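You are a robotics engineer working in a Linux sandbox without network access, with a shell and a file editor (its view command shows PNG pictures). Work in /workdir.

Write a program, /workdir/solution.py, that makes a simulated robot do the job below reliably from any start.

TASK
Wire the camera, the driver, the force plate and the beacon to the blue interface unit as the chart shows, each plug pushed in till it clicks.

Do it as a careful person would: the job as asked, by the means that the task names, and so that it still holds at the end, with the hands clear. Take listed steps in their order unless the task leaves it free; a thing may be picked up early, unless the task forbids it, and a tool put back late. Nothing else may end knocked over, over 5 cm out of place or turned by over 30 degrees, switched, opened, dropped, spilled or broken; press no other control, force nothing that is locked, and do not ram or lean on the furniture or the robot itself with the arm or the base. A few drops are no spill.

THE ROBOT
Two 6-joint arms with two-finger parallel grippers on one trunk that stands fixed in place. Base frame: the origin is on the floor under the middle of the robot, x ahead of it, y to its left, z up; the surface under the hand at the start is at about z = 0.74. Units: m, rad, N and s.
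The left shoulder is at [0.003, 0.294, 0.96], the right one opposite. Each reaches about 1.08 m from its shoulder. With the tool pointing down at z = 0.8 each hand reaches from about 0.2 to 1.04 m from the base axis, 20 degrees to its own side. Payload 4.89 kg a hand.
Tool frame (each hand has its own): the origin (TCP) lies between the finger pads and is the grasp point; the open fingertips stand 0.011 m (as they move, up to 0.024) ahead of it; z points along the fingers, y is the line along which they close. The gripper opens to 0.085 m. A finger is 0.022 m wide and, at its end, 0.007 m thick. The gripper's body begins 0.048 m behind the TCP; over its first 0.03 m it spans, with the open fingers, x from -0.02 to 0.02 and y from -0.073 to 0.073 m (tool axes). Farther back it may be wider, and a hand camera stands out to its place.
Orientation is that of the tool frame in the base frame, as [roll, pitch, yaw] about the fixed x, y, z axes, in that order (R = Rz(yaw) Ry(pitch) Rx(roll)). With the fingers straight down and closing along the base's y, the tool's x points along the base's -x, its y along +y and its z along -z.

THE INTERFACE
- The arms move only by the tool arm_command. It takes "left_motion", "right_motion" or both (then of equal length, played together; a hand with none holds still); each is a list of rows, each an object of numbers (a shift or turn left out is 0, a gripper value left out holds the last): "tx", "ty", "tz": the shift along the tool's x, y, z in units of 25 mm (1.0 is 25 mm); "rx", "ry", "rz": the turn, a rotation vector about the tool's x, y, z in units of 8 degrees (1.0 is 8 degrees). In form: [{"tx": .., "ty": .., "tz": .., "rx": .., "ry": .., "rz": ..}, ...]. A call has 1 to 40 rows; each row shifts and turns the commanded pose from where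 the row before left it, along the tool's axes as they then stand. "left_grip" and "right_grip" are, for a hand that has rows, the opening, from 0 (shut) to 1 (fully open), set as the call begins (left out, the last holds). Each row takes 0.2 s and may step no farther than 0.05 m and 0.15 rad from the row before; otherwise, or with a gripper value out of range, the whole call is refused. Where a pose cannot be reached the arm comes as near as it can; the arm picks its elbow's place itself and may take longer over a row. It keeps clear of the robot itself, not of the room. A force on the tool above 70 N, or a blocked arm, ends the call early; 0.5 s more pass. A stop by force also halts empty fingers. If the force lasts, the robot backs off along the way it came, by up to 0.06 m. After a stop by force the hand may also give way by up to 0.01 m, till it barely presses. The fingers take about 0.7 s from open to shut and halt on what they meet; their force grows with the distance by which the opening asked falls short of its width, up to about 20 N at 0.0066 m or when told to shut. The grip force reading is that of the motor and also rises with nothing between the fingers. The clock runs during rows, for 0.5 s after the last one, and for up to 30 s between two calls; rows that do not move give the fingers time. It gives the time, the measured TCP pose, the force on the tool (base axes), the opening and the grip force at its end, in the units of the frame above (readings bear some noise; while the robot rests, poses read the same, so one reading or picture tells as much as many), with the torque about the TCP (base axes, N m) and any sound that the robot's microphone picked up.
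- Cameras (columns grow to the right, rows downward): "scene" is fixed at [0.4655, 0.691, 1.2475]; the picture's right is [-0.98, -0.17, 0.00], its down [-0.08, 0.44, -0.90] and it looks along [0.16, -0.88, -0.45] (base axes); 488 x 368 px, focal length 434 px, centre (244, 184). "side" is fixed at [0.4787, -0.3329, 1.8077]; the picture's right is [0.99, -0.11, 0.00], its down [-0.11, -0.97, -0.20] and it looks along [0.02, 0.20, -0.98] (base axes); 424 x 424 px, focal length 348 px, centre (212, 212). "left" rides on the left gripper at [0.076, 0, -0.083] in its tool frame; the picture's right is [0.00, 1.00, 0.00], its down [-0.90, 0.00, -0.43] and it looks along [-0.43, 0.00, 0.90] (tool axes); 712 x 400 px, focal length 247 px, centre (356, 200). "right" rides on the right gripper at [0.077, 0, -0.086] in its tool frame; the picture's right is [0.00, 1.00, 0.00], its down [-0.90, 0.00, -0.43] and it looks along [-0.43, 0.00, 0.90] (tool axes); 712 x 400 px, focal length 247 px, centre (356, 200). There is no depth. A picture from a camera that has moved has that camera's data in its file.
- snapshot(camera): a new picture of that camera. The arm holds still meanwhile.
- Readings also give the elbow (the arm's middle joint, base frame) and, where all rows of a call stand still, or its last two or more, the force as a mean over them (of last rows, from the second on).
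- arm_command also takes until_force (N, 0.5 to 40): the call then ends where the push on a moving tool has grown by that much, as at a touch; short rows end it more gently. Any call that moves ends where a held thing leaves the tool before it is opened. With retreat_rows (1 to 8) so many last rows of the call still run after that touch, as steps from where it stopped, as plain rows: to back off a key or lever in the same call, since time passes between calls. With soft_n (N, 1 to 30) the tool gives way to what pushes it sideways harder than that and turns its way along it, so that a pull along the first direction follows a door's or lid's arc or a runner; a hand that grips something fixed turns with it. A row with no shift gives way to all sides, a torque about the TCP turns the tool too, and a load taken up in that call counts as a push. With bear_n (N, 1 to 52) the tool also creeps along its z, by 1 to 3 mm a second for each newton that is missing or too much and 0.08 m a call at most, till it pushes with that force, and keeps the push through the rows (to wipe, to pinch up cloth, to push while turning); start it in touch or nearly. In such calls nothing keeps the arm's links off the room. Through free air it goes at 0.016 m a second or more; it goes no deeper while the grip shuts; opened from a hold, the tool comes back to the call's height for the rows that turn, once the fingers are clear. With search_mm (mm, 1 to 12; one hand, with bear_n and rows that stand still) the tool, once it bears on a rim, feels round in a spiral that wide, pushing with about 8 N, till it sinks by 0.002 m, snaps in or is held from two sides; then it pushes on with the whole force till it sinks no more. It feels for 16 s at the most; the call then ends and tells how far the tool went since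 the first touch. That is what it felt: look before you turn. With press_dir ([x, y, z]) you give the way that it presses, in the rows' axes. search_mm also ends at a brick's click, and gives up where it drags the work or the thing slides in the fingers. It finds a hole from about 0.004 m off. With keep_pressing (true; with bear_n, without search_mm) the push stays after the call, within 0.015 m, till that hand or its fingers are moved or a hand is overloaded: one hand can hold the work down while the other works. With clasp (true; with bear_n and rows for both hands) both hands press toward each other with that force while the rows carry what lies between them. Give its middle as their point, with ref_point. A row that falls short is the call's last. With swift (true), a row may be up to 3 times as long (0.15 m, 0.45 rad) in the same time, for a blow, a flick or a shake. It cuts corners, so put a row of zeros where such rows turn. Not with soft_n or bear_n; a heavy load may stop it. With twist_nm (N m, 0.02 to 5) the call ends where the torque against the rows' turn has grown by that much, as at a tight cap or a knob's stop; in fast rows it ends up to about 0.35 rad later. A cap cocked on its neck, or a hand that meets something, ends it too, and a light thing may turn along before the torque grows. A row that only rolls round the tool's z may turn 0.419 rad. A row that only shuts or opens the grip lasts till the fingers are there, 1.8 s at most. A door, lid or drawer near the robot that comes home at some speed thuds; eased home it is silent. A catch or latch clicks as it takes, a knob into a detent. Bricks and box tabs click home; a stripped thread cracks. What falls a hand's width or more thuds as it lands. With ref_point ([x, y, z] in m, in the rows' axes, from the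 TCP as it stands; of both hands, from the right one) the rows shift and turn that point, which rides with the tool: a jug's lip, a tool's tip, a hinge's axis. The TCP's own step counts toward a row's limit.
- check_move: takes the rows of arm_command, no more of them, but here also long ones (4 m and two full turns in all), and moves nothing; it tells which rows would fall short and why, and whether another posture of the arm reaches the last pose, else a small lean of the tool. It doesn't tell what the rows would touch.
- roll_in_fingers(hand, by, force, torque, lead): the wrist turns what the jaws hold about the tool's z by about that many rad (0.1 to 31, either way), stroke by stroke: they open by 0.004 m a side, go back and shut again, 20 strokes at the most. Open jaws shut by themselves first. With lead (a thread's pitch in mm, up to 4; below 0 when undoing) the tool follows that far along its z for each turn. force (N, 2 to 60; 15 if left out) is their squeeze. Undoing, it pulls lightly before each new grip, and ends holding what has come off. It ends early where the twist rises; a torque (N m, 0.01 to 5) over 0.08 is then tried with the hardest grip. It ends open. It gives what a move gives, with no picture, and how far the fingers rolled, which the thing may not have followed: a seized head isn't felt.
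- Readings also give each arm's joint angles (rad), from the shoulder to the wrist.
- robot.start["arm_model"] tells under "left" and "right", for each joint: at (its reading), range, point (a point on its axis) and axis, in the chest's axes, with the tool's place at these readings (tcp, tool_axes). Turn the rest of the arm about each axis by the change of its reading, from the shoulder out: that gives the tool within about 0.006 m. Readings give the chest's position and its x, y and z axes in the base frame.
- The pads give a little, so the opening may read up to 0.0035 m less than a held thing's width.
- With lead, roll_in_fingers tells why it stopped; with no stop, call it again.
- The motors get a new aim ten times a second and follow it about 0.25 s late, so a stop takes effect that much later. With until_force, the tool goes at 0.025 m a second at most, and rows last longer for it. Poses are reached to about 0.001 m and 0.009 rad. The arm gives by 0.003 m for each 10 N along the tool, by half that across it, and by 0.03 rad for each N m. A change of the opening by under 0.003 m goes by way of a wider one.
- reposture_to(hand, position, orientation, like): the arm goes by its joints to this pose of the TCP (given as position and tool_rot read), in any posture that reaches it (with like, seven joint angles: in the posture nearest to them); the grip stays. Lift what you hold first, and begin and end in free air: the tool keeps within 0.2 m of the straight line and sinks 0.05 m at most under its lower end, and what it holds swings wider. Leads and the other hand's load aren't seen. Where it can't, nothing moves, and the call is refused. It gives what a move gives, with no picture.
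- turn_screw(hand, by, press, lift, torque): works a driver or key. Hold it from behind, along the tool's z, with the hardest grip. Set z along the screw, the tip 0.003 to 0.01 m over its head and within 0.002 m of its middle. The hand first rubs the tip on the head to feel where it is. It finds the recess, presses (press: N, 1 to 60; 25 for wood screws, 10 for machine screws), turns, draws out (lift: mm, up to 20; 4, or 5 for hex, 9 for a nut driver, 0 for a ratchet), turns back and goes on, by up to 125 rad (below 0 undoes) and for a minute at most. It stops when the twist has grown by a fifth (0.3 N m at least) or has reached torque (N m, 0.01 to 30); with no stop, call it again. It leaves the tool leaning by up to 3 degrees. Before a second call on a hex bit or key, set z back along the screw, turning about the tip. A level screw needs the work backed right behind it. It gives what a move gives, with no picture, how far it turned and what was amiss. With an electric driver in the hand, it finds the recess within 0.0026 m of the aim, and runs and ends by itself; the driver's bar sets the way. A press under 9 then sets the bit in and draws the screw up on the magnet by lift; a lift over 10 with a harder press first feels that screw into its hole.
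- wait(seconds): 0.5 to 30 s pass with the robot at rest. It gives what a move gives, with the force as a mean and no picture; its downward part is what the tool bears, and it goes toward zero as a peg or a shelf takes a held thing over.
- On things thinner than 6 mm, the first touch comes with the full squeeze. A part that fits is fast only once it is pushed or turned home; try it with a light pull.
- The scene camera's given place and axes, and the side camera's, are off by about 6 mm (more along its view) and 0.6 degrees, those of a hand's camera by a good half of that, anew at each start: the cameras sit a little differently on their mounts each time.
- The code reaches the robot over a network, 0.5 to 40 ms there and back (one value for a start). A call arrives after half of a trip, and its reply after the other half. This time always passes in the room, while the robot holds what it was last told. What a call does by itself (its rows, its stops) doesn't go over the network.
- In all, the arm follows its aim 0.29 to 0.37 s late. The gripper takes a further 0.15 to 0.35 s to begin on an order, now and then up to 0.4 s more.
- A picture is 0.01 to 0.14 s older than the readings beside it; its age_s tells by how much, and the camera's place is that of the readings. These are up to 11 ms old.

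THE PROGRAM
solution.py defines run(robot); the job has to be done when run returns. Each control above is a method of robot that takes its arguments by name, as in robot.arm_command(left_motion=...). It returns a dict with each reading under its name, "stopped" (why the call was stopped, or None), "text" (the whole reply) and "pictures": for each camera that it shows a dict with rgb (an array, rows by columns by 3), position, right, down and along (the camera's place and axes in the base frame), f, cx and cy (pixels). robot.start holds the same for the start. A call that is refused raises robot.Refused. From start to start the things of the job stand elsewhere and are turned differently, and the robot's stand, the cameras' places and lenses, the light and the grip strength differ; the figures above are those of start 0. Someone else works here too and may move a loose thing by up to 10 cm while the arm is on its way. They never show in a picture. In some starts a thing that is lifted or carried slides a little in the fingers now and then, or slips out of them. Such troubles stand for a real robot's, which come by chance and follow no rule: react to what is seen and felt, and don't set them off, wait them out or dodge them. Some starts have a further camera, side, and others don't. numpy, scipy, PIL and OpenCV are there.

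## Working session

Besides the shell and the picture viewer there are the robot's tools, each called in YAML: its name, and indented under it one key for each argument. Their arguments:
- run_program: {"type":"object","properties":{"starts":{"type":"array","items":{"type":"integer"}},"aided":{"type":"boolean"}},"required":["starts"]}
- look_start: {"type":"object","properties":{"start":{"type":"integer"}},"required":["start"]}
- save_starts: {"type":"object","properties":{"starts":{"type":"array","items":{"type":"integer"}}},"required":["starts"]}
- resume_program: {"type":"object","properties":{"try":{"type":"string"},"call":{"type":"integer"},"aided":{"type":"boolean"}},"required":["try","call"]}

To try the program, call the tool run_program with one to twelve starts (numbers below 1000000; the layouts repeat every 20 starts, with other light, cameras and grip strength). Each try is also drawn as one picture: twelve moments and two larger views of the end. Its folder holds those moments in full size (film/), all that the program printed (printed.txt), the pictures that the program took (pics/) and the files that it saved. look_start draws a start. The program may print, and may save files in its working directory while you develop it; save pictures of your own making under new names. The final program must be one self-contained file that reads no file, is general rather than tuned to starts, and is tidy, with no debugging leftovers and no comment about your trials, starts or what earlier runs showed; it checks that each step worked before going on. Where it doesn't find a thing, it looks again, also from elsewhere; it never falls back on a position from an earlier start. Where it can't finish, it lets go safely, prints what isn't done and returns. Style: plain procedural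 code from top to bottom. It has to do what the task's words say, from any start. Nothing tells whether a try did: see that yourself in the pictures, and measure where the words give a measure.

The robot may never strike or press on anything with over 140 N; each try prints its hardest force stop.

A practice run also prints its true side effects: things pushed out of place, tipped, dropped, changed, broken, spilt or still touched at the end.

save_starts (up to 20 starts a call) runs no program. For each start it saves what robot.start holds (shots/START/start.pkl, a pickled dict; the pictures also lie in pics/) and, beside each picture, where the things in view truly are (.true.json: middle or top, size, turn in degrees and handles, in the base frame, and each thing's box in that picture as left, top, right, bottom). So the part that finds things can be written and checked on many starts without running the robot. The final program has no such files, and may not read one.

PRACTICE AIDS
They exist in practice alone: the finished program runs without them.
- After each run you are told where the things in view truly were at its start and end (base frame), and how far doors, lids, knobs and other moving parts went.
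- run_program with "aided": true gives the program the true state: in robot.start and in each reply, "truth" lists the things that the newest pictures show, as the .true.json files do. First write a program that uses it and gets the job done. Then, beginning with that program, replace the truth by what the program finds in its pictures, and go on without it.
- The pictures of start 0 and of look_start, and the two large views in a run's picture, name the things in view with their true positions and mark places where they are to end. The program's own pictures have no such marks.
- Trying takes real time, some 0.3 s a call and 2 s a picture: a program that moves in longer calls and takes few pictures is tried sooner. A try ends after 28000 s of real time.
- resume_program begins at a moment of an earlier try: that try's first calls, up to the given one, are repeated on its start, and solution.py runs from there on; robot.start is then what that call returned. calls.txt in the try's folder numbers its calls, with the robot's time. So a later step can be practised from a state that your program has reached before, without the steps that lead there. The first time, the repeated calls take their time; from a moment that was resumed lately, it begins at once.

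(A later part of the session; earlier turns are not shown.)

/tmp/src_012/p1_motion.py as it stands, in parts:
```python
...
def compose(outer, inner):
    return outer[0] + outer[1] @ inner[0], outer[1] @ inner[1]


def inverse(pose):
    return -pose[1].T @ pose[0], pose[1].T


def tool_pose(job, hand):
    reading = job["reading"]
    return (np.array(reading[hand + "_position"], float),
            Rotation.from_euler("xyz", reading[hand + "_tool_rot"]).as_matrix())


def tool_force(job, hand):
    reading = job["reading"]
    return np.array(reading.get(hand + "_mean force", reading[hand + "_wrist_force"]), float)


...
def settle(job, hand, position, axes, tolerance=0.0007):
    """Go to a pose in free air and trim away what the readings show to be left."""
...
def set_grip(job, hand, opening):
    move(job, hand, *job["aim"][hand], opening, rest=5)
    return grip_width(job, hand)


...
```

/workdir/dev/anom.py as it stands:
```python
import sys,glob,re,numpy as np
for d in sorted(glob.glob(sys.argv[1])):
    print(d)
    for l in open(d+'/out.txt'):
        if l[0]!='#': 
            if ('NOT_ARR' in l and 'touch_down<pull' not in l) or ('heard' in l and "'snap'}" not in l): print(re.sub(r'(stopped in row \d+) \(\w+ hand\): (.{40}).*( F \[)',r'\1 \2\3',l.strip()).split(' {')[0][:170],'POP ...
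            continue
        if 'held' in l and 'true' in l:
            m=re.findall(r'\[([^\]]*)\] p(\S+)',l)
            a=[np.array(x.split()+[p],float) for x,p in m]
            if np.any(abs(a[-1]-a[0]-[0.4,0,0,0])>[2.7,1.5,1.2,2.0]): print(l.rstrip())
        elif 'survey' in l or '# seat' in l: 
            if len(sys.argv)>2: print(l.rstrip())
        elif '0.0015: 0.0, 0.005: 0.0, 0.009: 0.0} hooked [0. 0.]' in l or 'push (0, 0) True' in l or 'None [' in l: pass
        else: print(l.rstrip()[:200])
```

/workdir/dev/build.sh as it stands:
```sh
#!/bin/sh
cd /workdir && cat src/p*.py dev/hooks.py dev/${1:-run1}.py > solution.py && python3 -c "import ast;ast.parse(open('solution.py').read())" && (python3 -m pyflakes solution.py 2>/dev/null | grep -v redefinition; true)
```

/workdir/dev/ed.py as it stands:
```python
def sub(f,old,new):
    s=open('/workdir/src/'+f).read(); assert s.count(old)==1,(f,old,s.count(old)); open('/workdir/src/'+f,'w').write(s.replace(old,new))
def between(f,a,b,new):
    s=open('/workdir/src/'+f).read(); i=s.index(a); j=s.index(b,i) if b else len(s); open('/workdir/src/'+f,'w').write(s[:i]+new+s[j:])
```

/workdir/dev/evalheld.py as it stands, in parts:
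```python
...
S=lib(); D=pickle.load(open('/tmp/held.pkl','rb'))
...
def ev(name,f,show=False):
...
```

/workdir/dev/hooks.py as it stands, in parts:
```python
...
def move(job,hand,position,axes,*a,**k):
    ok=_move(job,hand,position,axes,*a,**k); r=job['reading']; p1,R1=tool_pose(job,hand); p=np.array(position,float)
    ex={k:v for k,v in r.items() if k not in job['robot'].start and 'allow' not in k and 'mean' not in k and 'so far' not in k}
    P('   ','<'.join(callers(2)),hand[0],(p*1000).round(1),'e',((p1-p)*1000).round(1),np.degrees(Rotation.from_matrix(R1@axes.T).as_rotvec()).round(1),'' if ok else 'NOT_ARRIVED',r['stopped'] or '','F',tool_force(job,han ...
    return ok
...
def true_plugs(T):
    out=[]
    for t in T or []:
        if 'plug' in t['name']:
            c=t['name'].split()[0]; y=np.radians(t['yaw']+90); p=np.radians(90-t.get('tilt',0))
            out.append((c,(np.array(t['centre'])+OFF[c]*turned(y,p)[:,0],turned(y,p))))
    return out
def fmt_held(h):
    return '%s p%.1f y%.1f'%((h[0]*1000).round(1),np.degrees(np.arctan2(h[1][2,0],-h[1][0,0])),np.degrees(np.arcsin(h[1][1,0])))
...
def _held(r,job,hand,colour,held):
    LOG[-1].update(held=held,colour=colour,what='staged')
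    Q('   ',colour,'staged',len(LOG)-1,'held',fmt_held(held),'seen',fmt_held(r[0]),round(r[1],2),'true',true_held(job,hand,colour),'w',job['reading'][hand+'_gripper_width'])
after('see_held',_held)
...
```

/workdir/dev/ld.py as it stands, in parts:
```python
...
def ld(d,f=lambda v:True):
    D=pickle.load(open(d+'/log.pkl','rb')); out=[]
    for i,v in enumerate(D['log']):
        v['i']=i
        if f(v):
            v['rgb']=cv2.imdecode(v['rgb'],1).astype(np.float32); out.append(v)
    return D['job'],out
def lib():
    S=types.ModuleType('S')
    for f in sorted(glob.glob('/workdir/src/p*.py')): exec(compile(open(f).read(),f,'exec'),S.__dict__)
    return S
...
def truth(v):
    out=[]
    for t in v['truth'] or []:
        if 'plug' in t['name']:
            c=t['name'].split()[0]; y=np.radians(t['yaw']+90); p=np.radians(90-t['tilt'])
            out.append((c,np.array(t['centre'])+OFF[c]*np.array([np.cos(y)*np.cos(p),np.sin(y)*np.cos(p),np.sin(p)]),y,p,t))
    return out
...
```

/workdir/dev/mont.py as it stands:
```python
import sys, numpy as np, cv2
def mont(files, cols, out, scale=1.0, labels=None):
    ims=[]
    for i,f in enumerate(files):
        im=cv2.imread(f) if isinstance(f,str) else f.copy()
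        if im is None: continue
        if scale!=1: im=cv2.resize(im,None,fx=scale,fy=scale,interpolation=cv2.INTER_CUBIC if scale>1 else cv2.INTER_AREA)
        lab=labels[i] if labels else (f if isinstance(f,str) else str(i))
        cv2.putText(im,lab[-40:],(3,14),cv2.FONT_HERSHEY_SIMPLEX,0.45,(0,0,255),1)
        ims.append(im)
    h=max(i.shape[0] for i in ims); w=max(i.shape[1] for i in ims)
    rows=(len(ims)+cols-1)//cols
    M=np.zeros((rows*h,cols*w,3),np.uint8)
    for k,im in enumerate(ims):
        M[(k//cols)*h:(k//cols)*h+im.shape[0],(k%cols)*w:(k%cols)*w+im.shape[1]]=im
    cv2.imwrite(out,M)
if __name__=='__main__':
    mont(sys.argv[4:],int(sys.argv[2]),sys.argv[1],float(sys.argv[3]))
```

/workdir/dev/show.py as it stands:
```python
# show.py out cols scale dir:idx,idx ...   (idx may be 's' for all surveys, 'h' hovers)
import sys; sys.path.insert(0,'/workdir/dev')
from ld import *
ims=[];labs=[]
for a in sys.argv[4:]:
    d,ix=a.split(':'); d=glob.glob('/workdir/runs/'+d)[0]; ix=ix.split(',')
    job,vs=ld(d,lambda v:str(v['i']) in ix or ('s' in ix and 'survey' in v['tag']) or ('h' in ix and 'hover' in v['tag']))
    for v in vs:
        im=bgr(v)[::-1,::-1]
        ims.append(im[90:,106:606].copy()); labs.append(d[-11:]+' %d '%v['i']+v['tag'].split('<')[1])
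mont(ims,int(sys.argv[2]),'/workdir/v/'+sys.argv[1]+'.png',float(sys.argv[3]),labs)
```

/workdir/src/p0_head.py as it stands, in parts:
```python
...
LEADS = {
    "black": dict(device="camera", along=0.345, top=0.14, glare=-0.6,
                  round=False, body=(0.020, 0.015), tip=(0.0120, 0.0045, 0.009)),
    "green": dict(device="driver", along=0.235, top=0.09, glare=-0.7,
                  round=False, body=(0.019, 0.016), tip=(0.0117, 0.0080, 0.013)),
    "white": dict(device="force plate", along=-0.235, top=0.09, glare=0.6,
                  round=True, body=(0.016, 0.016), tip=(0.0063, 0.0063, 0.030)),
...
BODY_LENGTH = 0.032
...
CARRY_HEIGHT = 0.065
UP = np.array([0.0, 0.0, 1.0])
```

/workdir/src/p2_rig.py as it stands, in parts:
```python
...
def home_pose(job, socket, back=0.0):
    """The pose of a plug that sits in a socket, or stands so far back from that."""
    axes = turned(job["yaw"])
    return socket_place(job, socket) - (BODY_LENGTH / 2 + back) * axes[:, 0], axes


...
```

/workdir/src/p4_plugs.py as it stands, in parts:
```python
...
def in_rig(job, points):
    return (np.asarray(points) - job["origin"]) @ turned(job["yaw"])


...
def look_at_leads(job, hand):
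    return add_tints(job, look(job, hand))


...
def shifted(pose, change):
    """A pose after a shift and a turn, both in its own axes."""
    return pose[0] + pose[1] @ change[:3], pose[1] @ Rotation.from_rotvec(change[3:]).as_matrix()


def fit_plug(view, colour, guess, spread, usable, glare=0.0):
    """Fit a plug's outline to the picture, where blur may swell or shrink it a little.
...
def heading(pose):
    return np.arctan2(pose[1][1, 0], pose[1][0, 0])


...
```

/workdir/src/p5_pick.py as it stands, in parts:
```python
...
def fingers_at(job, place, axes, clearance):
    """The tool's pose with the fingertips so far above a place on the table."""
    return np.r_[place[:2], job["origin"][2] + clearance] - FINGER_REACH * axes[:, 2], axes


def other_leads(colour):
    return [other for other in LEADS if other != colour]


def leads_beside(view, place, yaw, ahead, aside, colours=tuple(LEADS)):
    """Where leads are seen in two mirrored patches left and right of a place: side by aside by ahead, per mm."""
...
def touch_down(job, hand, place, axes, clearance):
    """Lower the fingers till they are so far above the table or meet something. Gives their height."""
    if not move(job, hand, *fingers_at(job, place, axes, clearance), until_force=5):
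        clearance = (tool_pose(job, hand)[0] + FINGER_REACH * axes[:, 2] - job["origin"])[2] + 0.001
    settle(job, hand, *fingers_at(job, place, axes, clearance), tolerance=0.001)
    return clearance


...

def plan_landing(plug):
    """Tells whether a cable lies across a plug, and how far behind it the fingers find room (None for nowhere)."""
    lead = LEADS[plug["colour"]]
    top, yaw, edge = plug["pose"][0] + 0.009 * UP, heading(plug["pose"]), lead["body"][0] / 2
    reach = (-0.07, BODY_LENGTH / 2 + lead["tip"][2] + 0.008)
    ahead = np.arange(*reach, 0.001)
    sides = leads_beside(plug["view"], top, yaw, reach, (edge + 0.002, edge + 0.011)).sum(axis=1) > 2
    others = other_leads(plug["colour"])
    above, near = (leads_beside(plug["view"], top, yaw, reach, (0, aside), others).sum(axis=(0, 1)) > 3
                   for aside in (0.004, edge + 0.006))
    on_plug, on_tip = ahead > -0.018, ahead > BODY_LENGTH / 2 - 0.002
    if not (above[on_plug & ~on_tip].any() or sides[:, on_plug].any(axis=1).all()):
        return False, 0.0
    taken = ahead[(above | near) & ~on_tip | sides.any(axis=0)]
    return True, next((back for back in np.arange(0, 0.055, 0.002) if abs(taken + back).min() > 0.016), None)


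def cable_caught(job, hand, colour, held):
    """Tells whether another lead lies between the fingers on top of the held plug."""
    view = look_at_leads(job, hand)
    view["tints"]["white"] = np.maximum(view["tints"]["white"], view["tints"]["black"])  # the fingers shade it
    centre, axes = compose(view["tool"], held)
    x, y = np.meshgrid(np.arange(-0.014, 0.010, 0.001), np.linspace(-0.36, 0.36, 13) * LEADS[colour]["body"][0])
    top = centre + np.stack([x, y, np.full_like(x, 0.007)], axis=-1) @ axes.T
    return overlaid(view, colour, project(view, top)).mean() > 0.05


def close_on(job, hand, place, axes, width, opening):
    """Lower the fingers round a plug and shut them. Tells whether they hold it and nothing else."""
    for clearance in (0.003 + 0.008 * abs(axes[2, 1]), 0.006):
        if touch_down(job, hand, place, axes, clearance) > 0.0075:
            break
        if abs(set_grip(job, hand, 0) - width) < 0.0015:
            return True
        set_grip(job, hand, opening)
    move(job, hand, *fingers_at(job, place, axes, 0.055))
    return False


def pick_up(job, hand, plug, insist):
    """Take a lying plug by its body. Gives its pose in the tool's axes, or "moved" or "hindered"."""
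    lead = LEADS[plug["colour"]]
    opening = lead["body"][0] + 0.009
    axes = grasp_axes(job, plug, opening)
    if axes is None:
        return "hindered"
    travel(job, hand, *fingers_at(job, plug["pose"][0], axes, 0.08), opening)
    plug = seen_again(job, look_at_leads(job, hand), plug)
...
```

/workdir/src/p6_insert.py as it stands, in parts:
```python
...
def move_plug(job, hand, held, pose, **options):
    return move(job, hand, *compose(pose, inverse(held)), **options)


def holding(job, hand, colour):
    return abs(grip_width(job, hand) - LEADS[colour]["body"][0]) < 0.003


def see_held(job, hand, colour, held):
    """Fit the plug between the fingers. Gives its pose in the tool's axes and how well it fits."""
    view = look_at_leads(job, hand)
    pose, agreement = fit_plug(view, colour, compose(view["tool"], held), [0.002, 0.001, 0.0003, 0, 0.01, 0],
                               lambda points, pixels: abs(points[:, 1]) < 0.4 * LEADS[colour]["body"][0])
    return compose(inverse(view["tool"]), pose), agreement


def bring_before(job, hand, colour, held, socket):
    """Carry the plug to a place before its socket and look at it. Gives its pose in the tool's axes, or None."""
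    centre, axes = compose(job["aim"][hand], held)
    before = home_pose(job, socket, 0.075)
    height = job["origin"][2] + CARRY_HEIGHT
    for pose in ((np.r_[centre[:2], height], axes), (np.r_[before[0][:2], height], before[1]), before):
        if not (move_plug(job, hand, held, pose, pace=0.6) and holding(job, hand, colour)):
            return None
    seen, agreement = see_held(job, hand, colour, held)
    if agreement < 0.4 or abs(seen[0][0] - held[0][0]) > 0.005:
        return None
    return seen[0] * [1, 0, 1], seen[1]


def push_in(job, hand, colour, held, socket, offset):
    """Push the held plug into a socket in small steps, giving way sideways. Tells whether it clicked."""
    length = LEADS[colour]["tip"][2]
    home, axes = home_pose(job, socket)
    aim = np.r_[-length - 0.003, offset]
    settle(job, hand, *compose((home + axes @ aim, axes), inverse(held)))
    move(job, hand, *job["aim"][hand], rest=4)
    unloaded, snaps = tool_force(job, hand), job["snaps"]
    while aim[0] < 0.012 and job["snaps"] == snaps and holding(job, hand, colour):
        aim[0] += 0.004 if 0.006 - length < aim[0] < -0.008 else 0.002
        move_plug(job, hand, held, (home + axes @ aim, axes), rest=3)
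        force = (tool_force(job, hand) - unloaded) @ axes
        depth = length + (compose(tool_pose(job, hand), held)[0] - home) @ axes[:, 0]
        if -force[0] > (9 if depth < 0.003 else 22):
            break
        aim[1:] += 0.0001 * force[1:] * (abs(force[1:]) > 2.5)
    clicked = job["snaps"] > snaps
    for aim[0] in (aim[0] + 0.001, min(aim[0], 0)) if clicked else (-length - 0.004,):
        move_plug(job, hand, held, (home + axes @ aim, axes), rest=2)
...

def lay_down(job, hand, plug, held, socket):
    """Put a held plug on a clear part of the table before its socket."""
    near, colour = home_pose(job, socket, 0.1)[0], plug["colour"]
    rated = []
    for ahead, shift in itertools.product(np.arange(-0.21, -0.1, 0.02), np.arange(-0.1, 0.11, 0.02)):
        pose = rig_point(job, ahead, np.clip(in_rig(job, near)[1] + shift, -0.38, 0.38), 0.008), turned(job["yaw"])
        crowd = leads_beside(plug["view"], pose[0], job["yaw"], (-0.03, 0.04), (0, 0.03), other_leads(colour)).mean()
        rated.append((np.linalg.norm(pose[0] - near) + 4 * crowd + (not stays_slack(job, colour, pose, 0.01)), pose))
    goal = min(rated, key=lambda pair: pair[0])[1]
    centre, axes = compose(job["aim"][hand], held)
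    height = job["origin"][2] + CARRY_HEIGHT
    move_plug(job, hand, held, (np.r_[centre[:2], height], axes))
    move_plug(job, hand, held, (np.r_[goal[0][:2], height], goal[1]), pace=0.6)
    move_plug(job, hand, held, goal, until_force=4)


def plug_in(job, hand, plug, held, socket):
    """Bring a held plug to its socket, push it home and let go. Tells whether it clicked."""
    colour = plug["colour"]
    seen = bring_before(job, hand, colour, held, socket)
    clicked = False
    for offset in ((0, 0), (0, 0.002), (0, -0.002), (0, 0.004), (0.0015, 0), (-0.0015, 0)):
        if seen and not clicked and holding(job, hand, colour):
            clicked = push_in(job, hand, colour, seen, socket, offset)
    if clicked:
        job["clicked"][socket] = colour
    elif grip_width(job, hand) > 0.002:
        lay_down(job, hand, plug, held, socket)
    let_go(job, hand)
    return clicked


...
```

```bash
cd /workdir && f(){ grep -B$3 -m1 "$2" runs/$1/out.txt | sed "s/.*push_in . //; s/ \[[^]]*\]   F/ F/; s/ w 0.* t [0-9.]*//" | cut -c1-110; }; f 013_start45 "white 4 push (0, -0.002) True" 8; f 013_start45 "force plate push" 6; f 013_start45 "driver push" 6;  f 013_start45 "camera push" 5; f 013_start45 "beacon push" 5
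```

```text
[ 760.7 -143.5  798.7] e [-5.3  0.2 -0.9] F [-18.3  -1.   -0.3] 
[ 762.7 -143.5  798.7] e [-7.1  0.2 -0.9] F [-19.2  -0.6  -1.6] 
[ 764.7 -143.5  798.7] e [-4.6  0.3 -1.4] F [-15.6  -1.9  -2.4] 
[ 766.7 -143.5  798.7] e [-4.1  0.1 -1.6] F [-14.8  -2.   -2.2] 
[ 768.7 -143.5  798.7] e [-4.5  0.2 -1.7] F [-16.7  -1.9  -4. ] 
[ 770.7 -143.5  798.3] e [-4.1  0.2 -1.4] F [-15.7  -2.1  -2.4] {'heard': 'snap'}
[ 771.7 -143.5  798.3] e [-4.6  0.2 -1.4] F [-16.2  -1.9  -2.2] 
[ 759.7 -143.5  798.3] e [ 3.3  0.1 -1.5] F [11.   1.4 -8.2] 
# white 4 push (0, -0.002) True
[ 759.4 -355.   799.3] e [-2.   0.1  0.3] F [-8.8 -1.   0.6] 
[ 761.4 -355.   799.3] e [-2.4  0.1  0.2] F [-8.8 -1.3  0.9] 
[ 763.4 -355.   799.3] e [-2.5  0.1  0.5] F [-8.8 -1.4  1.2] 
[ 765.4 -355.   799.3] e [-2.9  0.2  0.6] F [-10.   -1.3   1.1] {'heard': 'snap'}
[ 766.4 -355.   799.3] e [-3.8  0.2  0.6] F [-15.1  -1.6   2.5] 
[ 762.4 -355.   799.3] e [0.  0.1 0.4] F [-0.8 -0.3 -0.7] 
# white force plate push (0, 0) True
[756.5 115.2 798.9] e [-0.9  0.1  0.1] F [-5.6 -1.2 -0.6] 
[758.5 115.2 798.9] e [-2.2 -0.   0.3] F [-8.  -0.4  0. ] 
[760.5 115.2 798.9] e [-3.   0.2  0.1] F [-11.6  -1.4   0.8] 
[762.5 115.2 798.9] e [-1.7  0.2  0.4] F [-8.9 -1.  -2.2] {'heard': 'snap'}
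[763.5 115.2 798.9] e [-2.2  0.1  0.3] F [-9.2  0.3 -0.9] 
[760.5 115.2 798.9] e [0.7 0.1 0.2] F [-0.8  0.1 -3.6] 
# green driver push (0, 0) True
[758.9 225.1 799.5] e [-2.5  0.  -0.4] F [-7.5 -0.1 -1.3] 
[760.9 225.1 799.5] e [-3.2  0.1  0. ] F [-11.4  -0.1  -0.3] 
[762.9 225.1 799.5] e [-2.2  0.  -0.3] F [-8.8 -0.4 -1. ] {'heard': 'snap'}
[763.9 225.1 799.5] e [-3.2  0.  -0.2] F [-8.4 -0.1 -2.7] 
[760.9 225.1 799.5] e [-0.3  0.  -0.4] F [-0.8 -0.6 -3.4] 
# black camera push (0, 0) True
[ 760.7 -465.   799.5] e [-3.6  0.   0.3] F [-9.6 -1.8  0.7] 
[ 762.7 -465.   799.5] e [-3.   0.2  0.4] F [-9.1 -2.2  0.5] 
[ 764.7 -465.   799.5] e [-3.3 -0.1  0.2] F [-9.  -0.5  1. ] {'heard': 'snap'}
[ 765.7 -465.   799.5] e [-3.9 -0.1  0.2] F [-12.7  -0.3   1.8] 
[ 761.7 -465.   799.5] e [-0.  -0.1  0.1] F [-0.4 -0.2 -2.8] 
# orange beacon push (0, 0) True
```

```bash
cd /workdir/dev && python3 - <<'E'
from ed import *
sub('p0_head.py','glare=-0.6,','glare=-0.45,'); sub('p0_head.py','glare=-0.7,','glare=-0.5,'); sub('p0_head.py','glare=0.6,','glare=0.4,')
between('p6_insert.py','def see_held','def lay_down','''def see_held(job, hand, colour, held):
    """Fit the plug between the fingers, where it may have slid or tipped. Gives its pose in the tool's axes, or None."""
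    view, lead = look_at_leads(job, hand), LEADS[colour]
    expected = compose(view["tool"], held)

    def fit(guess, slide, tip):
        return fit_plug(view, colour, guess, [slide, 0.001, 0.0003, 0, tip, 0],
                        lambda points, pixels: abs(points[:, 1]) < 0.4 * lead["body"][0], lead["glare"])

    guesses = [shifted(expected, np.array([x, 0, 0, 0, dip, 0])) for x in (0, 0.006, -0.006) for dip in (0, 0.14)]
    pose, agreement = max((fit(guess, 0.006, 0.1) for guess in guesses), key=lambda result: result[1])
    if Rotation.from_matrix(expected[1].T @ pose[1]).magnitude() < 0.06:
        pose, agreement = fit((pose[0], expected[1]), 0.002, 0.015)
    centre, axes = compose(inverse(view["tool"]), pose)
    usable = agreement > 0.4 and -0.010 < centre[0] < 0.003 and 0.05 < axes[2, 0] < 0.45
    return (centre * [1, 0, 1], axes) if usable else None


def bring_before(job, hand, colour, held, socket):
    """Carry the plug to a place before its socket. Tells whether it got there."""
    centre, axes = compose(job["aim"][hand], held)
    before = home_pose(job, socket, 0.075)
    height = job["origin"][2] + CARRY_HEIGHT
    return all(move_plug(job, hand, held, pose, pace=0.6) and holding(job, hand, colour)
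               for pose in ((np.r_[centre[:2], height], axes), (np.r_[before[0][:2], height], before[1]), before))


def push_in(job, hand, colour, held, socket, offset):
    """Push the held plug into a socket in small steps, giving way sideways. Tells whether it clicked."""
    length = LEADS[colour]["tip"][2]
    home, axes = home_pose(job, socket)

    def step_to(aim):
        move_plug(job, hand, held, (home + axes @ aim, axes), rest=3)
        return (compose(tool_pose(job, hand), held)[0] - home) @ axes[:, 0]

    aim = np.r_[-length - 0.003, offset]
    settle(job, hand, *compose((home + axes @ aim, axes), inverse(held)))
    step_to(aim)
    unloaded, snaps = tool_force(job, hand), job["snaps"]
    while aim[0] < 0.014 and job["snaps"] == snaps and holding(job, hand, colour):
        aim[0] += 0.004 if 0.006 - length < aim[0] < -0.008 else 0.002
        depth = length + step_to(aim)
        force = (tool_force(job, hand) - unloaded) @ axes
        if -force[0] > (9 if depth < 0.003 else 22):
            break
        aim[1:] += 0.0001 * force[1:] * (abs(force[1:]) > 2.5)
    clicked = job["snaps"] > snaps
    aim[0] = step_to(aim + [0.0015, 0, 0]) if clicked else -length - 0.006
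    step_to(aim)
    return clicked


''')
between('p6_insert.py','    seen = bring_before','    if clicked:\n        job','''    clicked = False
    if bring_before(job, hand, colour, held, socket):
        for offset in SEARCH_OFFSETS:
            seen = holding(job, hand, colour) and see_held(job, hand, colour, held)
            clicked = bool(seen) and push_in(job, hand, colour, seen, socket, offset)
            if clicked or not seen:
                break
            move_plug(job, hand, held, home_pose(job, socket, 0.075), pace=0.6)
''')
sub('p0_head.py','UP = np','SEARCH_OFFSETS = ((0, 0), (0, 0.002), (0, -0.002), (0, 0.004), (0, -0.004), (0.0015, 0), (-0.0015, 0))\nUP = np')
s=open('hooks.py').read()
s=s.replace("fmt_held(r[0]),round(r[1],2)","fmt_held(r) if r else '[99 0 0] p0 NONE'")
open('hooks.py','w').write(s)
s=open('anom.py').read()
s=s.replace("if np.any(abs(a[-1]-a[0]-[0.4,0,0,0])>[2.7,1.5,1.2,2.0])","if np.any(abs(np.array(a[1:])-a[0]-[0.4,0,0,0])>[2.7,1.5,1.5,3.0])")
open('anom.py','w').write(s)
E
cd .. && dev/build.sh && cat > /tmp/d.py <<'E'
import sys; sys.path.insert(0,'/workdir/dev')
from evalheld import *
def F(v,c,g):
    S.look_at_leads=lambda j,h:v
    r=S.see_held(None,None,c,v['held'])
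    if r is None: print('none',v['name']); r=v['true']
    return S.compose(v['tool'],r),1
ev('final',F,True)
E
python3 /tmp/d.py | cut -c1-150; python3 dev/show.py a 4 0.8 '013*31:35,39,40,41' '013*51:39,40,41,42,43,44,45,46'; awk '/look 40/,/look 41/' runs/013_start31/out.txt | cut -c1-140
```

```text
    01325/43 white [2.7 0.9 1.2] 13.0 17.1 1
    01325/50 white [1.4 1.8 3.5] 8.3 14.0 1
    01325/57 white [1.8 3.2 1.3] 14.2 18.2 1
    01325/64 white [0.7 1.1 3.2] 8.4 14.2 1
none 01331/42
    01345/43 white [3.7 1.  0.5] 13.9 17.0 1
final
   black 65 med [ 0.2 -0.2  0.2  0.   1. ] p90 [0.8 0.6 0.5 0.3 0. ] max [1.2 0.8 0.7 1.5 0. ]
   green 64 med [ 0.1 -0.1  0.   0.1  1. ] p90 [0.8 0.5 0.6 0.7 0. ] max [3.  0.8 1.2 8.6 0. ]
   white 67 med [ 0.3  0.1  0.2 -0.   1. ] p90 [1.4 0.7 1.1 0.9 0. ] max [3.4 3.1 3.3 5.7 0. ]
   orange 64 med [ 0.5  0.  -0.   0.   1. ] p90 [1.3 0.6 0.7 0.8 0. ] max [1.6 0.7 1.5 2.6 0. ]
  look 40 l look_at_leads<pick_up<wire_lead
    pick_up<wire_lead l [568.7  13.5 791.8] e [1.5 1.8 0.5] [0.2 0.1 0.2]   F [ 0.9 -0.3  1.3] w 0.028 0.1 t 325.9 
    touch_down<close_on l [568.7  13.5 766.8] e [ 1.4  0.5 -0.1] [0.2 0.1 0.2]   F [-0.1 -0.1 -0.8] w 0.028 0.2 t 327.6 
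    settle<touch_down l [568.7  13.5 766.8] e [ 1.5  0.6 -0.1] [0.2 0.1 0.2]   F [-0.2 -0.4 -0. ] w 0.028 0.0 t 328.5 
    settle<touch_down l [568.7  13.5 766.8] e [-0.7  0.8  0.9] [0.2 0.1 0.2]   F [ 0.2 -0.1 -0.8] w 0.028 0.0 t 329.6 
    set_grip<close_on l [568.7  13.5 766.8] e [-0.8  0.8  0.2] [ 0.2  0.1 -0.3]   F [-0.2  0.1 -0. ] w 0.0193 42.9 t 332.0 
  look 41 l look_at_leads<cable_caught<pick_up
```

View /workdir/v/a.png

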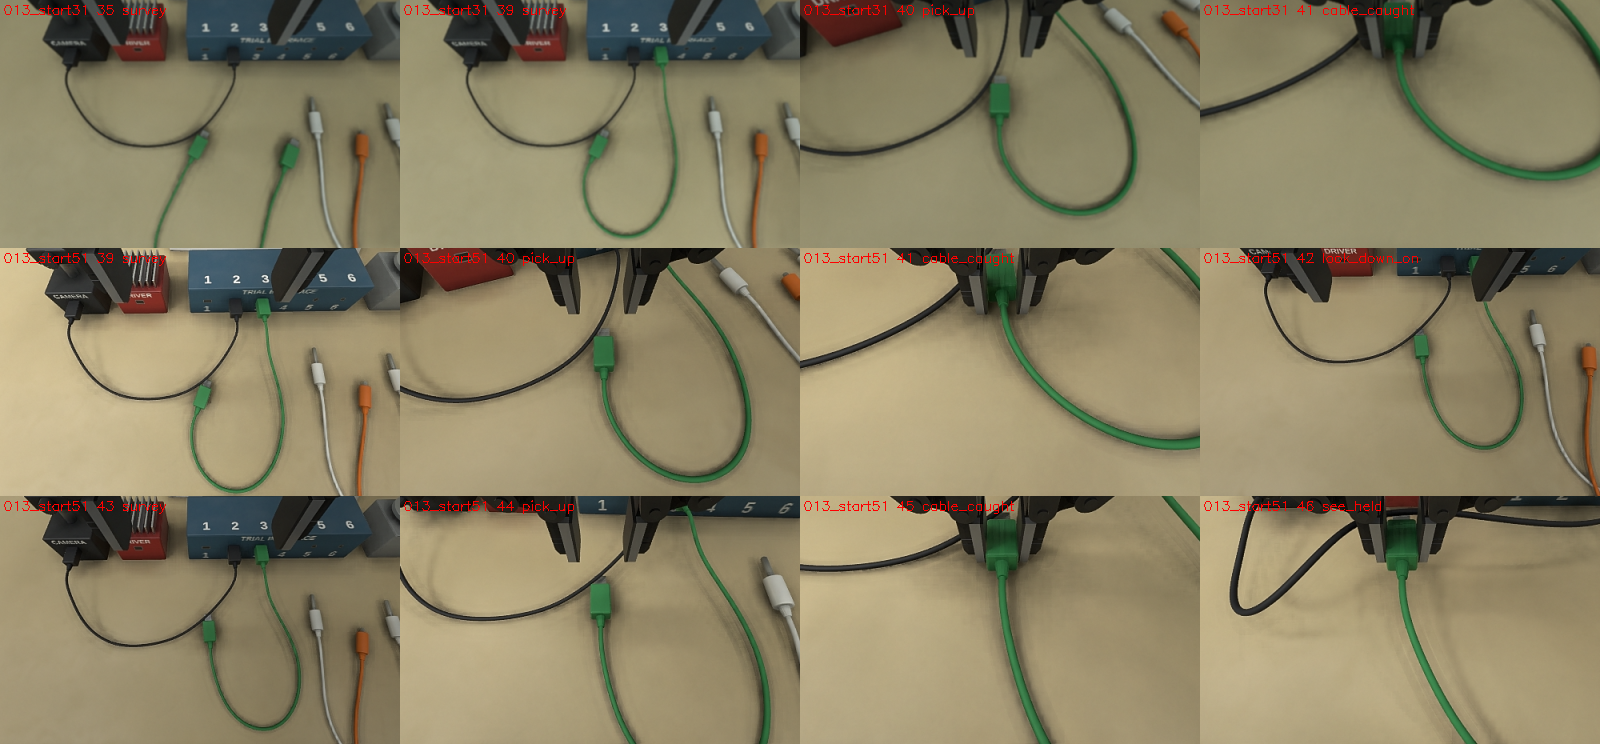

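```bash
cd /workdir/dev && python3 - <<'E'
from ed import *
between('p5_pick.py','def plan_landing','def cable_caught','''def plan_landing(plug):
    """Tells whether a cable may lie across a plug, and how far behind it the fingers find room (None for nowhere)."""
    lead, view, others = LEADS[plug["colour"]], plug["view"], other_leads(plug["colour"])
    top, yaw, edge = plug["pose"][0] + 0.009 * UP, heading(plug["pose"]), lead["body"][0] / 2
    reach = (-0.07, BODY_LENGTH / 2 + lead["tip"][2] + 0.008)
    ahead = np.arange(*reach, 0.001)
    sides = leads_beside(view, top, yaw, reach, (edge + 0.002, edge + 0.011)).sum(axis=1) > 2
    above, near = (leads_beside(view, top, yaw, reach, (0, aside), others).sum(axis=(0, 1)) > 3
                   for aside in (0.004, edge + 0.006))
    on_plug, on_tip = ahead > -0.018, ahead > BODY_LENGTH / 2 - 0.002
    if not (above[on_plug & ~on_tip].any() or sides[:, on_plug].any(axis=1).all()):
        return sides[:, ahead > 0].sum() > 3, 0.0
    taken = ahead[(above | near) & ~on_tip | sides.any(axis=0)]
    return True, next((back for back in np.arange(0, 0.055, 0.002) if abs(taken + back).min() > 0.016), None)


''')
between('p5_pick.py','def close_on','def pick_up','''def close_on(job, hand, place, axes, width, opening):
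    """Take a plug lightly, press it flat on the table, then grip hard. Tells whether the fingers hold it alone."""
    for clearance in (0.0045 + 0.01 * abs(axes[2, 1]), 0.0065):
        if touch_down(job, hand, place, axes, clearance) > 0.008:
            break
        if set_grip(job, hand, width - 0.001) < width + 0.0015:
            move(job, hand, *fingers_at(job, place, axes, -0.001), until_force=9, rest=2)
            if abs(set_grip(job, hand, 0) - width) < 0.0015:
                return True
        set_grip(job, hand, opening)
    move(job, hand, *fingers_at(job, place, axes, 0.055))
    return False


''')
sub('p6_insert.py','.magnitude() < 0.06','.magnitude() < 0.05')
E
cd .. && dev/build.sh
```

```text
(no output)
```

run_program:
  starts: [25,45,51]
  aided: true

```text
start 25: the program ran to its end; ended at 644 s after 360 calls; force stops 0; side effects: none; picture: runs/014_start25/film.png
truly, at the start (base frame, m): black lead middle [0.527, 0.168, 0.743]; black lead plug middle [0.65, 0.225, 0.747], turned -93.0 degrees; black lead plug middle [0.644, 0.101, 0.747], turned -93.0 degrees; green lead middle [0.599, -0.04, 0.744]; green lead plug middle [0.724, 0.023, 0.748], turned -89.0 degrees; green lead plug middle [0.718, -0.102, 0.748], turned -91.0 degrees; white lead middle [0.574, -0.159, 0.744]; white lead plug middle [0.66, -0.273, 0.748], turned -119.0 degrees; white lead plug middle [0.719, -0.167, 0.748], turned -114.0 degrees; orange lead middle [0.588, -0.459, 0.743]; orange lead plug middle [0.722, -0.46, 0.747], turned -63.0 degrees; orange lead plug middle [0.666, -0.35, 0.747], turned -63.0 degrees; wiring chart middle [1.023, -0.192, 0.873], turned -94.0 degrees; thumb nut middle [0.647, 0.48, 0.751], turned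 -90.0 degrees; thumb nut middle [0.709, 0.48, 0.751], turned -90.0 degrees; thumb nut middle [0.771, 0.48, 0.751], turned -90.0 degrees
truly, at the end (base frame, m): black lead middle [0.667, 0.087, 0.759]; black lead plug middle [0.765, 0.225, 0.78], turned -90.0 degrees; black lead plug middle [0.765, -0.049, 0.78], turned -90.0 degrees; green lead middle [0.661, -0.011, 0.758]; green lead plug middle [0.767, 0.115, 0.78], turned -90.0 degrees; green lead plug middle [0.767, -0.096, 0.78], turned -90.0 degrees; white lead middle [0.673, -0.213, 0.759]; white lead plug middle [0.776, -0.355, 0.78], turned -90.0 degrees; white lead plug middle [0.776, -0.143, 0.78], turned -90.0 degrees; orange lead middle [0.657, -0.352, 0.758]; orange lead plug middle [0.766, -0.465, 0.78], turned -90.0 degrees; orange lead plug middle [0.766, -0.237, 0.78], turned -90.0 degrees; palm plate middle [0.768, 0.617, 0.753], turned -78.0 degrees
All four leads are wired as the chart shows; each plug clicked and sits home.

start 45: the program ran to its end; ended at 734 s after 407 calls; force stops 0; side effects: none; picture: runs/014_start45/film.png
truly, at the start (base frame, m): black lead middle [0.527, 0.168, 0.743]; black lead plug middle [0.65, 0.225, 0.747], turned -93.0 degrees; black lead plug middle [0.644, 0.101, 0.747], turned -93.0 degrees; green lead middle [0.599, -0.04, 0.744]; green lead plug middle [0.724, 0.023, 0.748], turned -89.0 degrees; green lead plug middle [0.718, -0.102, 0.748], turned -91.0 degrees; white lead middle [0.574, -0.159, 0.744]; white lead plug middle [0.66, -0.273, 0.748], turned -119.0 degrees; white lead plug middle [0.719, -0.167, 0.748], turned -114.0 degrees; orange lead middle [0.588, -0.459, 0.743]; orange lead plug middle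 [0.722, -0.46, 0.747], turned -63.0 degrees; orange lead plug middle [0.666, -0.35, 0.747], turned -63.0 degrees
truly, at the end (base frame, m): black lead middle [0.667, 0.088, 0.758]; black lead plug middle [0.765, 0.225, 0.78], turned -90.0 degrees; black lead plug middle [0.765, -0.049, 0.78], turned -91.0 degrees; green lead middle [0.665, -0.019, 0.758]; green lead plug middle [0.766, 0.114, 0.78], turned -89.0 degrees; green lead plug middle [0.766, -0.097, 0.78], turned -90.0 degrees; white lead middle [0.665, -0.227, 0.757]; white lead plug middle [0.776, -0.355, 0.78], turned -90.0 degrees; white lead plug middle [0.776, -0.143, 0.78], turned -90.0 degrees; orange lead middle [0.657, -0.353, 0.759]; orange lead plug middle [0.766, -0.465, 0.78], turned -90.0 degrees; orange lead plug middle [0.766, -0.238, 0.78], turned -90.0 degrees; gripper thumb middle [0.583, 0.56, 0.789], turned -90.0 degrees; gripper finger middle [0.591, 0.62, 0.789], turned -90.0 degrees; thumb nut middle [0.647, 0.48, 0.751], turned -90.0 degrees; thumb nut middle [0.709, 0.48, 0.751], turned -90.0 degrees
All four leads are wired as the chart shows; each plug clicked and sits home.

start 51: the program ran to its end; ended at 675 s after 375 calls; force stops 0; side effects: none; picture: runs/014_start51/film.png
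truly, at the start (base frame, m): black lead middle [0.492, 0.172, 0.743]; black lead plug middle [0.607, 0.241, 0.747], turned -86.0 degrees; black lead plug middle [0.615, 0.117, 0.747], turned -86.0 degrees; green lead middle [0.484, -0.013, 0.743]; green lead plug middle [0.62, -0.019, 0.748], turned -119.0 degrees; green lead plug middle [0.56, -0.127, 0.748], turned -119.0 degrees; white lead middle [0.484, -0.229, 0.743]; white lead plug middle [0.607, -0.303, 0.748], turned -96.0 degrees; white lead plug middle [0.619, -0.18, 0.748], turned -96.0 degrees; orange lead middle [0.438, -0.253, 0.744]; orange lead plug middle [0.527, -0.354, 0.747], turned -112.0 degrees; orange lead plug middle [0.572, -0.241, 0.747], turned -110.0 degrees
truly, at the end (base frame, m): black lead middle [0.617, 0.098, 0.786]; black lead plug middle [0.715, 0.225, 0.78], turned -89.0 degrees; black lead plug middle [0.715, -0.049, 0.78], turned -90.0 degrees; green lead middle [0.605, 0.009, 0.759]; green lead plug middle [0.718, 0.115, 0.78], turned -90.0 degrees; green lead plug middle [0.717, -0.096, 0.78], turned -90.0 degrees; white lead middle [0.605, -0.25, 0.758]; white lead plug middle [0.726, -0.355, 0.78], turned -90.0 degrees; white lead plug middle [0.726, -0.144, 0.78], turned -90.0 degrees; orange lead middle [0.607, -0.352, 0.759]; orange lead plug middle [0.716, -0.465, 0.78], turned -90.0 degrees; orange lead plug middle [0.716, -0.237, 0.78], turned -90.0 degrees; thumb nut middle [0.597, 0.48, 0.751], turned -90.0 degrees; thumb nut middle [0.659, 0.48, 0.751], turned -90.0 degrees
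All four leads are wired as the chart shows; each plug clicked and sits home.
```

```bash
cd /workdir && sed -i "s/p=np.radians(90-t.get('tilt',0))/p=-np.radians(90-t.get('tilt',0))/" dev/hooks.py && sed -i "s/'touch_down<pull' not in l)/'touch_down<pull' not in l and 'close_on<' not in l[:14] and 'travel<look_down' not in l)/" dev/anom.py && python3 dev/anom.py 'runs/014*' | cut -c1-150; grep -h ' close_on<' runs/014_start[24]5/out.txt | sed 's/stopped in row \([0-9]*\).* F \[/stop\1 F [/' | cut -c21-125; grep -h staged runs/014_start25/out.txt | cut -c6-140; python3 dev/show.py a 4 0.8 '014*51:39,40,41,42' '014*45:41,42,43,44'
```

```text
runs/014_start25
#    lean
runs/014_start45
#    lean
#     white staged 43 held [-3.2 -0.  17.9] p7.9 y0.0 seen [-4.4 -0.  18.1] p13.8 y-0.0 true [-0.3 -0.  18.2] p-0.6 y-1.2 w 0.0158
# SEAT white 4 61 (3.2, 0.79)
move_plug<draw_out r [ 716.8 -143.9  798.5] e [-0.3  0.2  0.2] [ 0.1 -0.3 -0.1]   F [ 0.2 -0.1 -0.8] w 0.0155 24.8 t 633.9 POP
#    DRAWN OUT True
#     white staged 62 held [-2.   0.  18.8] p8.0 y0.0 seen [-6.  -0.  19.4] p8.1 y0.0 true [-4.1 -0.  19.1] p8.3 y-0.1 w 0.0155
runs/014_start51
#    crossed green None view 33
# green PICK hindered 33 ([-112.0, 102.0], -30, 0.94)
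#    pull 34 [[-168.0, 134.0], [-215.0, 162.0]]
#    crossed green 0.0 view 40
pick_up<wire_lead l [544.1  18.9 767.4] e [27.3 -8.2 -1.9] [0. 0. 0.] NOT_ARRIVED stopped in row 2 the force on the tool changed by as much F [-1.2  1
#     green staged 42 held [-1.4 -0.  17.5] p8.1 y0.0 seen [-5.9 -0.  18.2] p8.1 y0.0 true [-14.9  -0.1  20.1] p7.8 y-0.7 w 0.0192
 l [645.5 225.4 762.8] e [ 0.2 -0.5  2.6] [ 0.1 -0.1 -0.3] NOT_ARRIVED stop4 F [-2.9  0.1  5.7] w 0.0199 
 l [640.1 101.5 762.8] e [ 0.2 -1.2  2.4] [-0.   0.1 -0.1] NOT_ARRIVED stop4 F [0.3 2.3 7.1] w 0.02 3.4 t
 l [718.3  22.9 762.8] e [ 1.  -0.2  2.9] [ 0.  -0.2 -0.2]   F [-0.3 -1.   4.6] w 0.0192 3.5 t 241.7 
 l [ 715.6 -102.5  762.8] e [0.6 1.  2.7] [-0.  -0.2  0. ]   F [-0.2 -1.3  5.6] w 0.0189 3.2 t 299.3 
 r [ 721.3 -173.4  762.8] e [0.2 1.4 2.8] [ 0.  -0.1  0.1]   F [-1.4  0.4  5.1] w 0.0155 3.3 t 368.0 
 r [ 646.6 -257.7  762.8] e [1.3 0.5 3. ] [ 0.1 -0.2  0.2] NOT_ARRIVED stop4 F [ 1.1 -0.5  5.2] w 0.0159 
 r [ 719.  -460.7  762.8] e [ 0.1 -0.   2.6] [ 0.  -0.2  0.1]   F [1.2 1.9 4.1] w 0.0146 1.1 t 502.8 
 r [ 661.  -347.8  762.8] e [-0.6  0.4  3. ] [ 0.  -0.2 -0.1] NOT_ARRIVED stop4 F [-1.8 -0.1  5.9] w 0.01
 l [645.5 224.7 762.7] e [0.2 1.  2.7] [-0.1 -0.1 -0.1] NOT_ARRIVED stop4 F [-0.8  0.3  6. ] w 0.02 2.4 t
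 l [640.4 100.8 762.7] e [ 0.2 -0.2  2.9] [-0.  -0.1 -0.1]   F [-0.6  0.2  4.4] w 0.0201 0.5 t 191.8 
 l [718.1  22.4 762.7] e [ 0.2 -0.1  2.9] [0.  0.  0.1]   F [-1.   0.5  6. ] w 0.0185 2.7 t 242.5 
 l [ 716.2 -103.3  762.7] e [ 0.7 -0.8  2.6] [ 0.1 -0.2 -0.1]   F [0.6 1.5 3.9] w 0.0187 2.4 t 295.7 
 r [ 723.  -176.1  762.7] e [-0.1  0.9  2.8] [ 0.3 -0.3 -0.1]   F [-0.6 -0.5  4.7] w 0.0158 1.0 t 359.2 
 r [ 648.5 -259.   762.7] e [-0.2  0.4  2.8] [-0.  -0.3 -0. ] NOT_ARRIVED stop4 F [-0.9 -1.9  6.2] w 0.01
 r [ 719.2 -462.3  762.7] e [-1.   0.4  2.9] [ 0.  -0.1  0.1]   F [-1.1 -0.4  4.6] w 0.015 2.0 t 494.7 
 r [ 661.3 -349.4  762.7] e [0.3 0.1 3. ] [-0.2 -0.1 -0.1] NOT_ARRIVED stop3 F [ 0.2 -0.9  0.7] w 0.015 1
 black staged 27 held [-2.   0.  18.2] p8.1 y0.0 seen [-2.9  0.  18.3] p8.0 y0.0 true [-1.4 -0.  18.1] p8.3 y-0.1 w 0.0199
 black staged 31 held [-1.9  0.  18. ] p7.9 y0.0 seen [-2.8  0.  18.1] p8.0 y0.0 true [-2.5  0.1 18.3] p7.9 y-0.0 w 0.02
 green staged 35 held [-1.3  0.  17.7] p8.3 y0.0 seen [-1.4  0.  17.7] p8.3 y0.0 true [-1.2 -0.1 18.3] p8.4 y-0.4 w 0.0192
 green staged 39 held [-1.8 -0.  17.7] p8.2 y0.0 seen [-3.3  0.  17.9] p8.3 y0.0 true [-2.5  0.3 18.3] p8.5 y-0.2 w 0.0189
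 white staged 43 held [-3.5 -0.  18. ] p8.0 y0.0 seen [-2.5  0.  17.9] p8.0 y-0.0 true [-2.2 -0.4 17.4] p9.4 y-0.1 w 0.0155
 white staged 47 held [-1.9 -0.  18. ] p8.0 y0.0 seen [-3.1  0.  18.2] p8.1 y-0.0 true [-2.4 -0.6 18.4] p8.2 y0.1 w 0.0159
 orange staged 51 held [-2.2  0.  18.1] p8.1 y0.0 seen [-0.4  0.  17.9] p8.1 y0.0 true [ 0.2 -0.6 18.1] p8.4 y-0.2 w 0.0146
 orange staged 55 held [-2.8 -0.  18.6] p8.2 y0.0 seen [-2.1  0.  18.5] p8.1 y0.0 true [-0.9  0.6 18. ] p8.4 y0.0 w 0.0146
```

View /workdir/v/a.png

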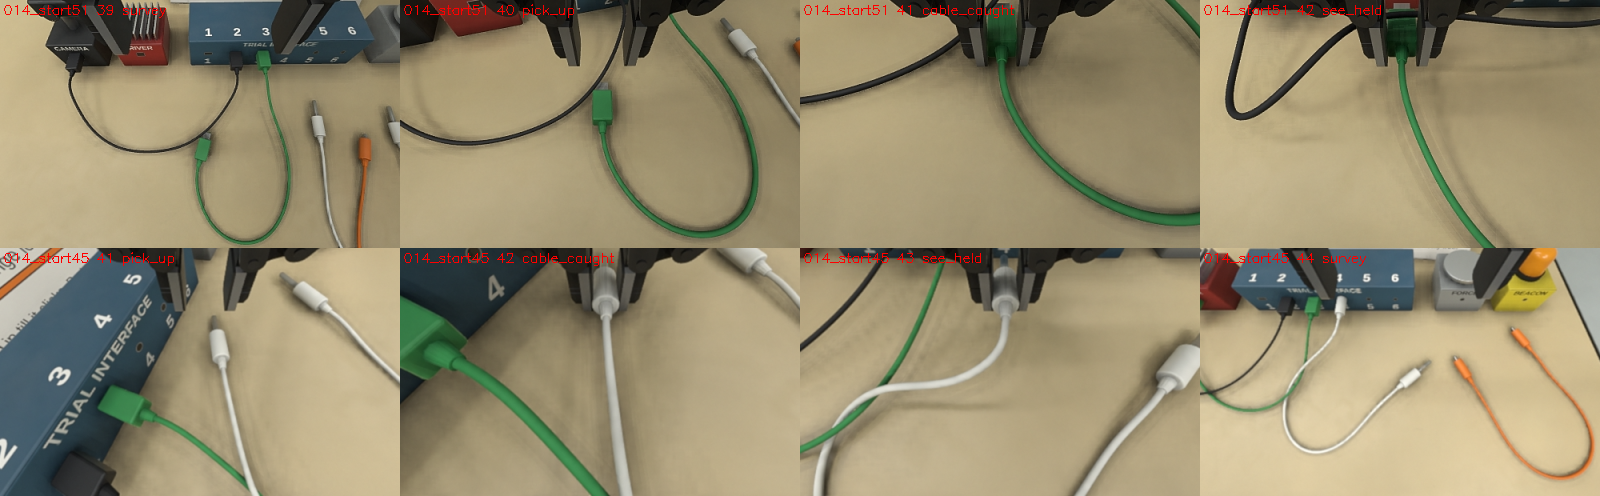

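```bash
cd /workdir && grep -B7 -A3 -m1 "white 4 push" runs/014_start45/out.txt | sed "s/ w 0.* t [0-9.]*//" | cut -c1-150; cat > /tmp/c.py <<'E'
import sys; sys.path.insert(0,'/workdir/dev')
from ld import *
S=lib()
job,vs=ld('runs/014_start45',lambda v:v['i'] in (41,42,43,44,48,52,61,68,69,70))
for v in vs:
    print(v['i'],[((S.in_rig(job,t[4]['centre'])*1000).round(1).tolist(),t[4]['yaw'],t[4]['tilt']) for t in truth(v) if t[0]=='white'])
job,vs=ld('runs/014_start51',lambda v:v['i'] in (35,36,39,40,41))
for v in vs:
    print(v['i'],v['clock'],[((S.in_rig(job,t[4]['centre'])*1000).round(1).tolist(),t[4]['yaw'],t[4]['tilt']) for t in truth(v) if t[0]=='green'])
E
python3 /tmp/c.py
```

```text
    move_plug<step_to r [ 758.7 -144.1  797. ] e [-3.5  0.5 -1.1] [0.  0.  0.1]   F [-13.   -0.3  -0. ] 
    move_plug<step_to r [ 760.7 -144.1  797. ] e [-4.3  0.6 -1.2] [-0.   0.1  0. ]   F [-13.6  -1.6  -1.1] 
    move_plug<step_to r [ 762.7 -144.   797. ] e [-3.7  0.4 -1.3] [-0.   0.   0.1]   F [-13.   -0.1  -0.1] 
    move_plug<step_to r [ 764.7 -144.   797. ] e [-5.   0.2 -1. ] [0.  0.1 0.1]   F [-14.1   0.3  -1.9] 
    move_plug<step_to r [ 766.7 -144.   797. ] e [-5.3  0.3 -1.2] [0.  0.2 0.1]   F [-16.7  -0.4  -1.6] {'heard': 'snap'}
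    move_plug<step_to r [ 768.2 -144.   797. ] e [-6.7  0.3 -1.3] [0.  0.3 0. ]   F [-19.8  -0.2  -1.1] 
    move_plug<step_to r [ 761.4 -144.1  797. ] e [-0.   0.3 -1.5] [ 0.1 -0.1  0.2]   F [-1.7  2.5 -4.5] 
# white 4 push (0, 0) True
    set_grip<let_go r [ 761.4 -144.1  797. ] e [-0.   0.3 -1.6] [ 0.1 -0.2  0.2]   F [ 0.  -0.  -0.2] 
    let_go<plug_in r [ 753.1 -144.1  831. ] e [-0.8  0.3  0.8] [ 0.2 -0.3  0.2]   F [-0.2 -0.1  0.2] 
    travel<look_at r [ 753.1 -144.1  910.2] e [ 0.8 -0.3  0.6] [ 0.2 -0.3  0.2]   F [-0.7 -0.4 -0.2] 
41 [([-124.8, -151.4, 7.8], -131.0, 90), ([-55.5, -66.7, 8.8], -154.0, 80)]
42 [([-124.8, -151.4, 7.8], -131.0, 90), ([-53.5, -66.7, 8.8], -154.0, 81)]
43 [([-125.8, -150.4, 7.8], -140.0, 90), ([-85.3, -22.6, 41.8], -91.0, 81)]
44 [([-126.8, -149.4, 7.8], -141.0, 90), ([-6.4, -23.8, 39.8], -90.0, 89)]
48 [([-7.0, -234.8, 39.8], -90.0, 90), ([-6.4, -23.8, 39.8], -90.0, 90)]
52 [([-7.0, -234.8, 39.8], -90.0, 90), ([-6.4, -23.8, 39.8], -90.0, 90)]
61 [([-7.0, -234.8, 39.8], -90.0, 90), ([-6.4, -23.8, 39.8], -90.0, 90)]
68 [([-7.0, -234.8, 39.8], -90.0, 90), ([-6.3, -22.8, 39.8], -90.0, 90)]
69 [([-7.0, -234.8, 39.8], -90.0, 90), ([-6.3, -22.8, 39.8], -90.0, 90)]
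70 [([-7.0, -234.8, 39.8], -90.0, 90), ([-6.3, -22.8, 39.8], -90.0, 90)]
35 268.1 [([-159.5, 128.5, 7.7], -122.0, 90), ([-171.3, -7.5, 7.7], -119.0, 90)]
36 273.4 [([-159.5, 128.5, 7.7], -122.0, 90), ([-171.3, -7.5, 7.7], -119.0, 90)]
39 327.8 [([-154.5, 128.5, 7.7], -107.0, 90), ([-14.3, 23.8, 39.7], -90.0, 90)]
40 332.2 [([-154.5, 128.5, 7.7], -107.0, 90), ([-14.3, 23.8, 39.7], -90.0, 90)]
41 344.9 [([-141.5, 124.5, 7.7], -107.0, 90), ([-14.3, 23.8, 39.7], -90.0, 90)]
```

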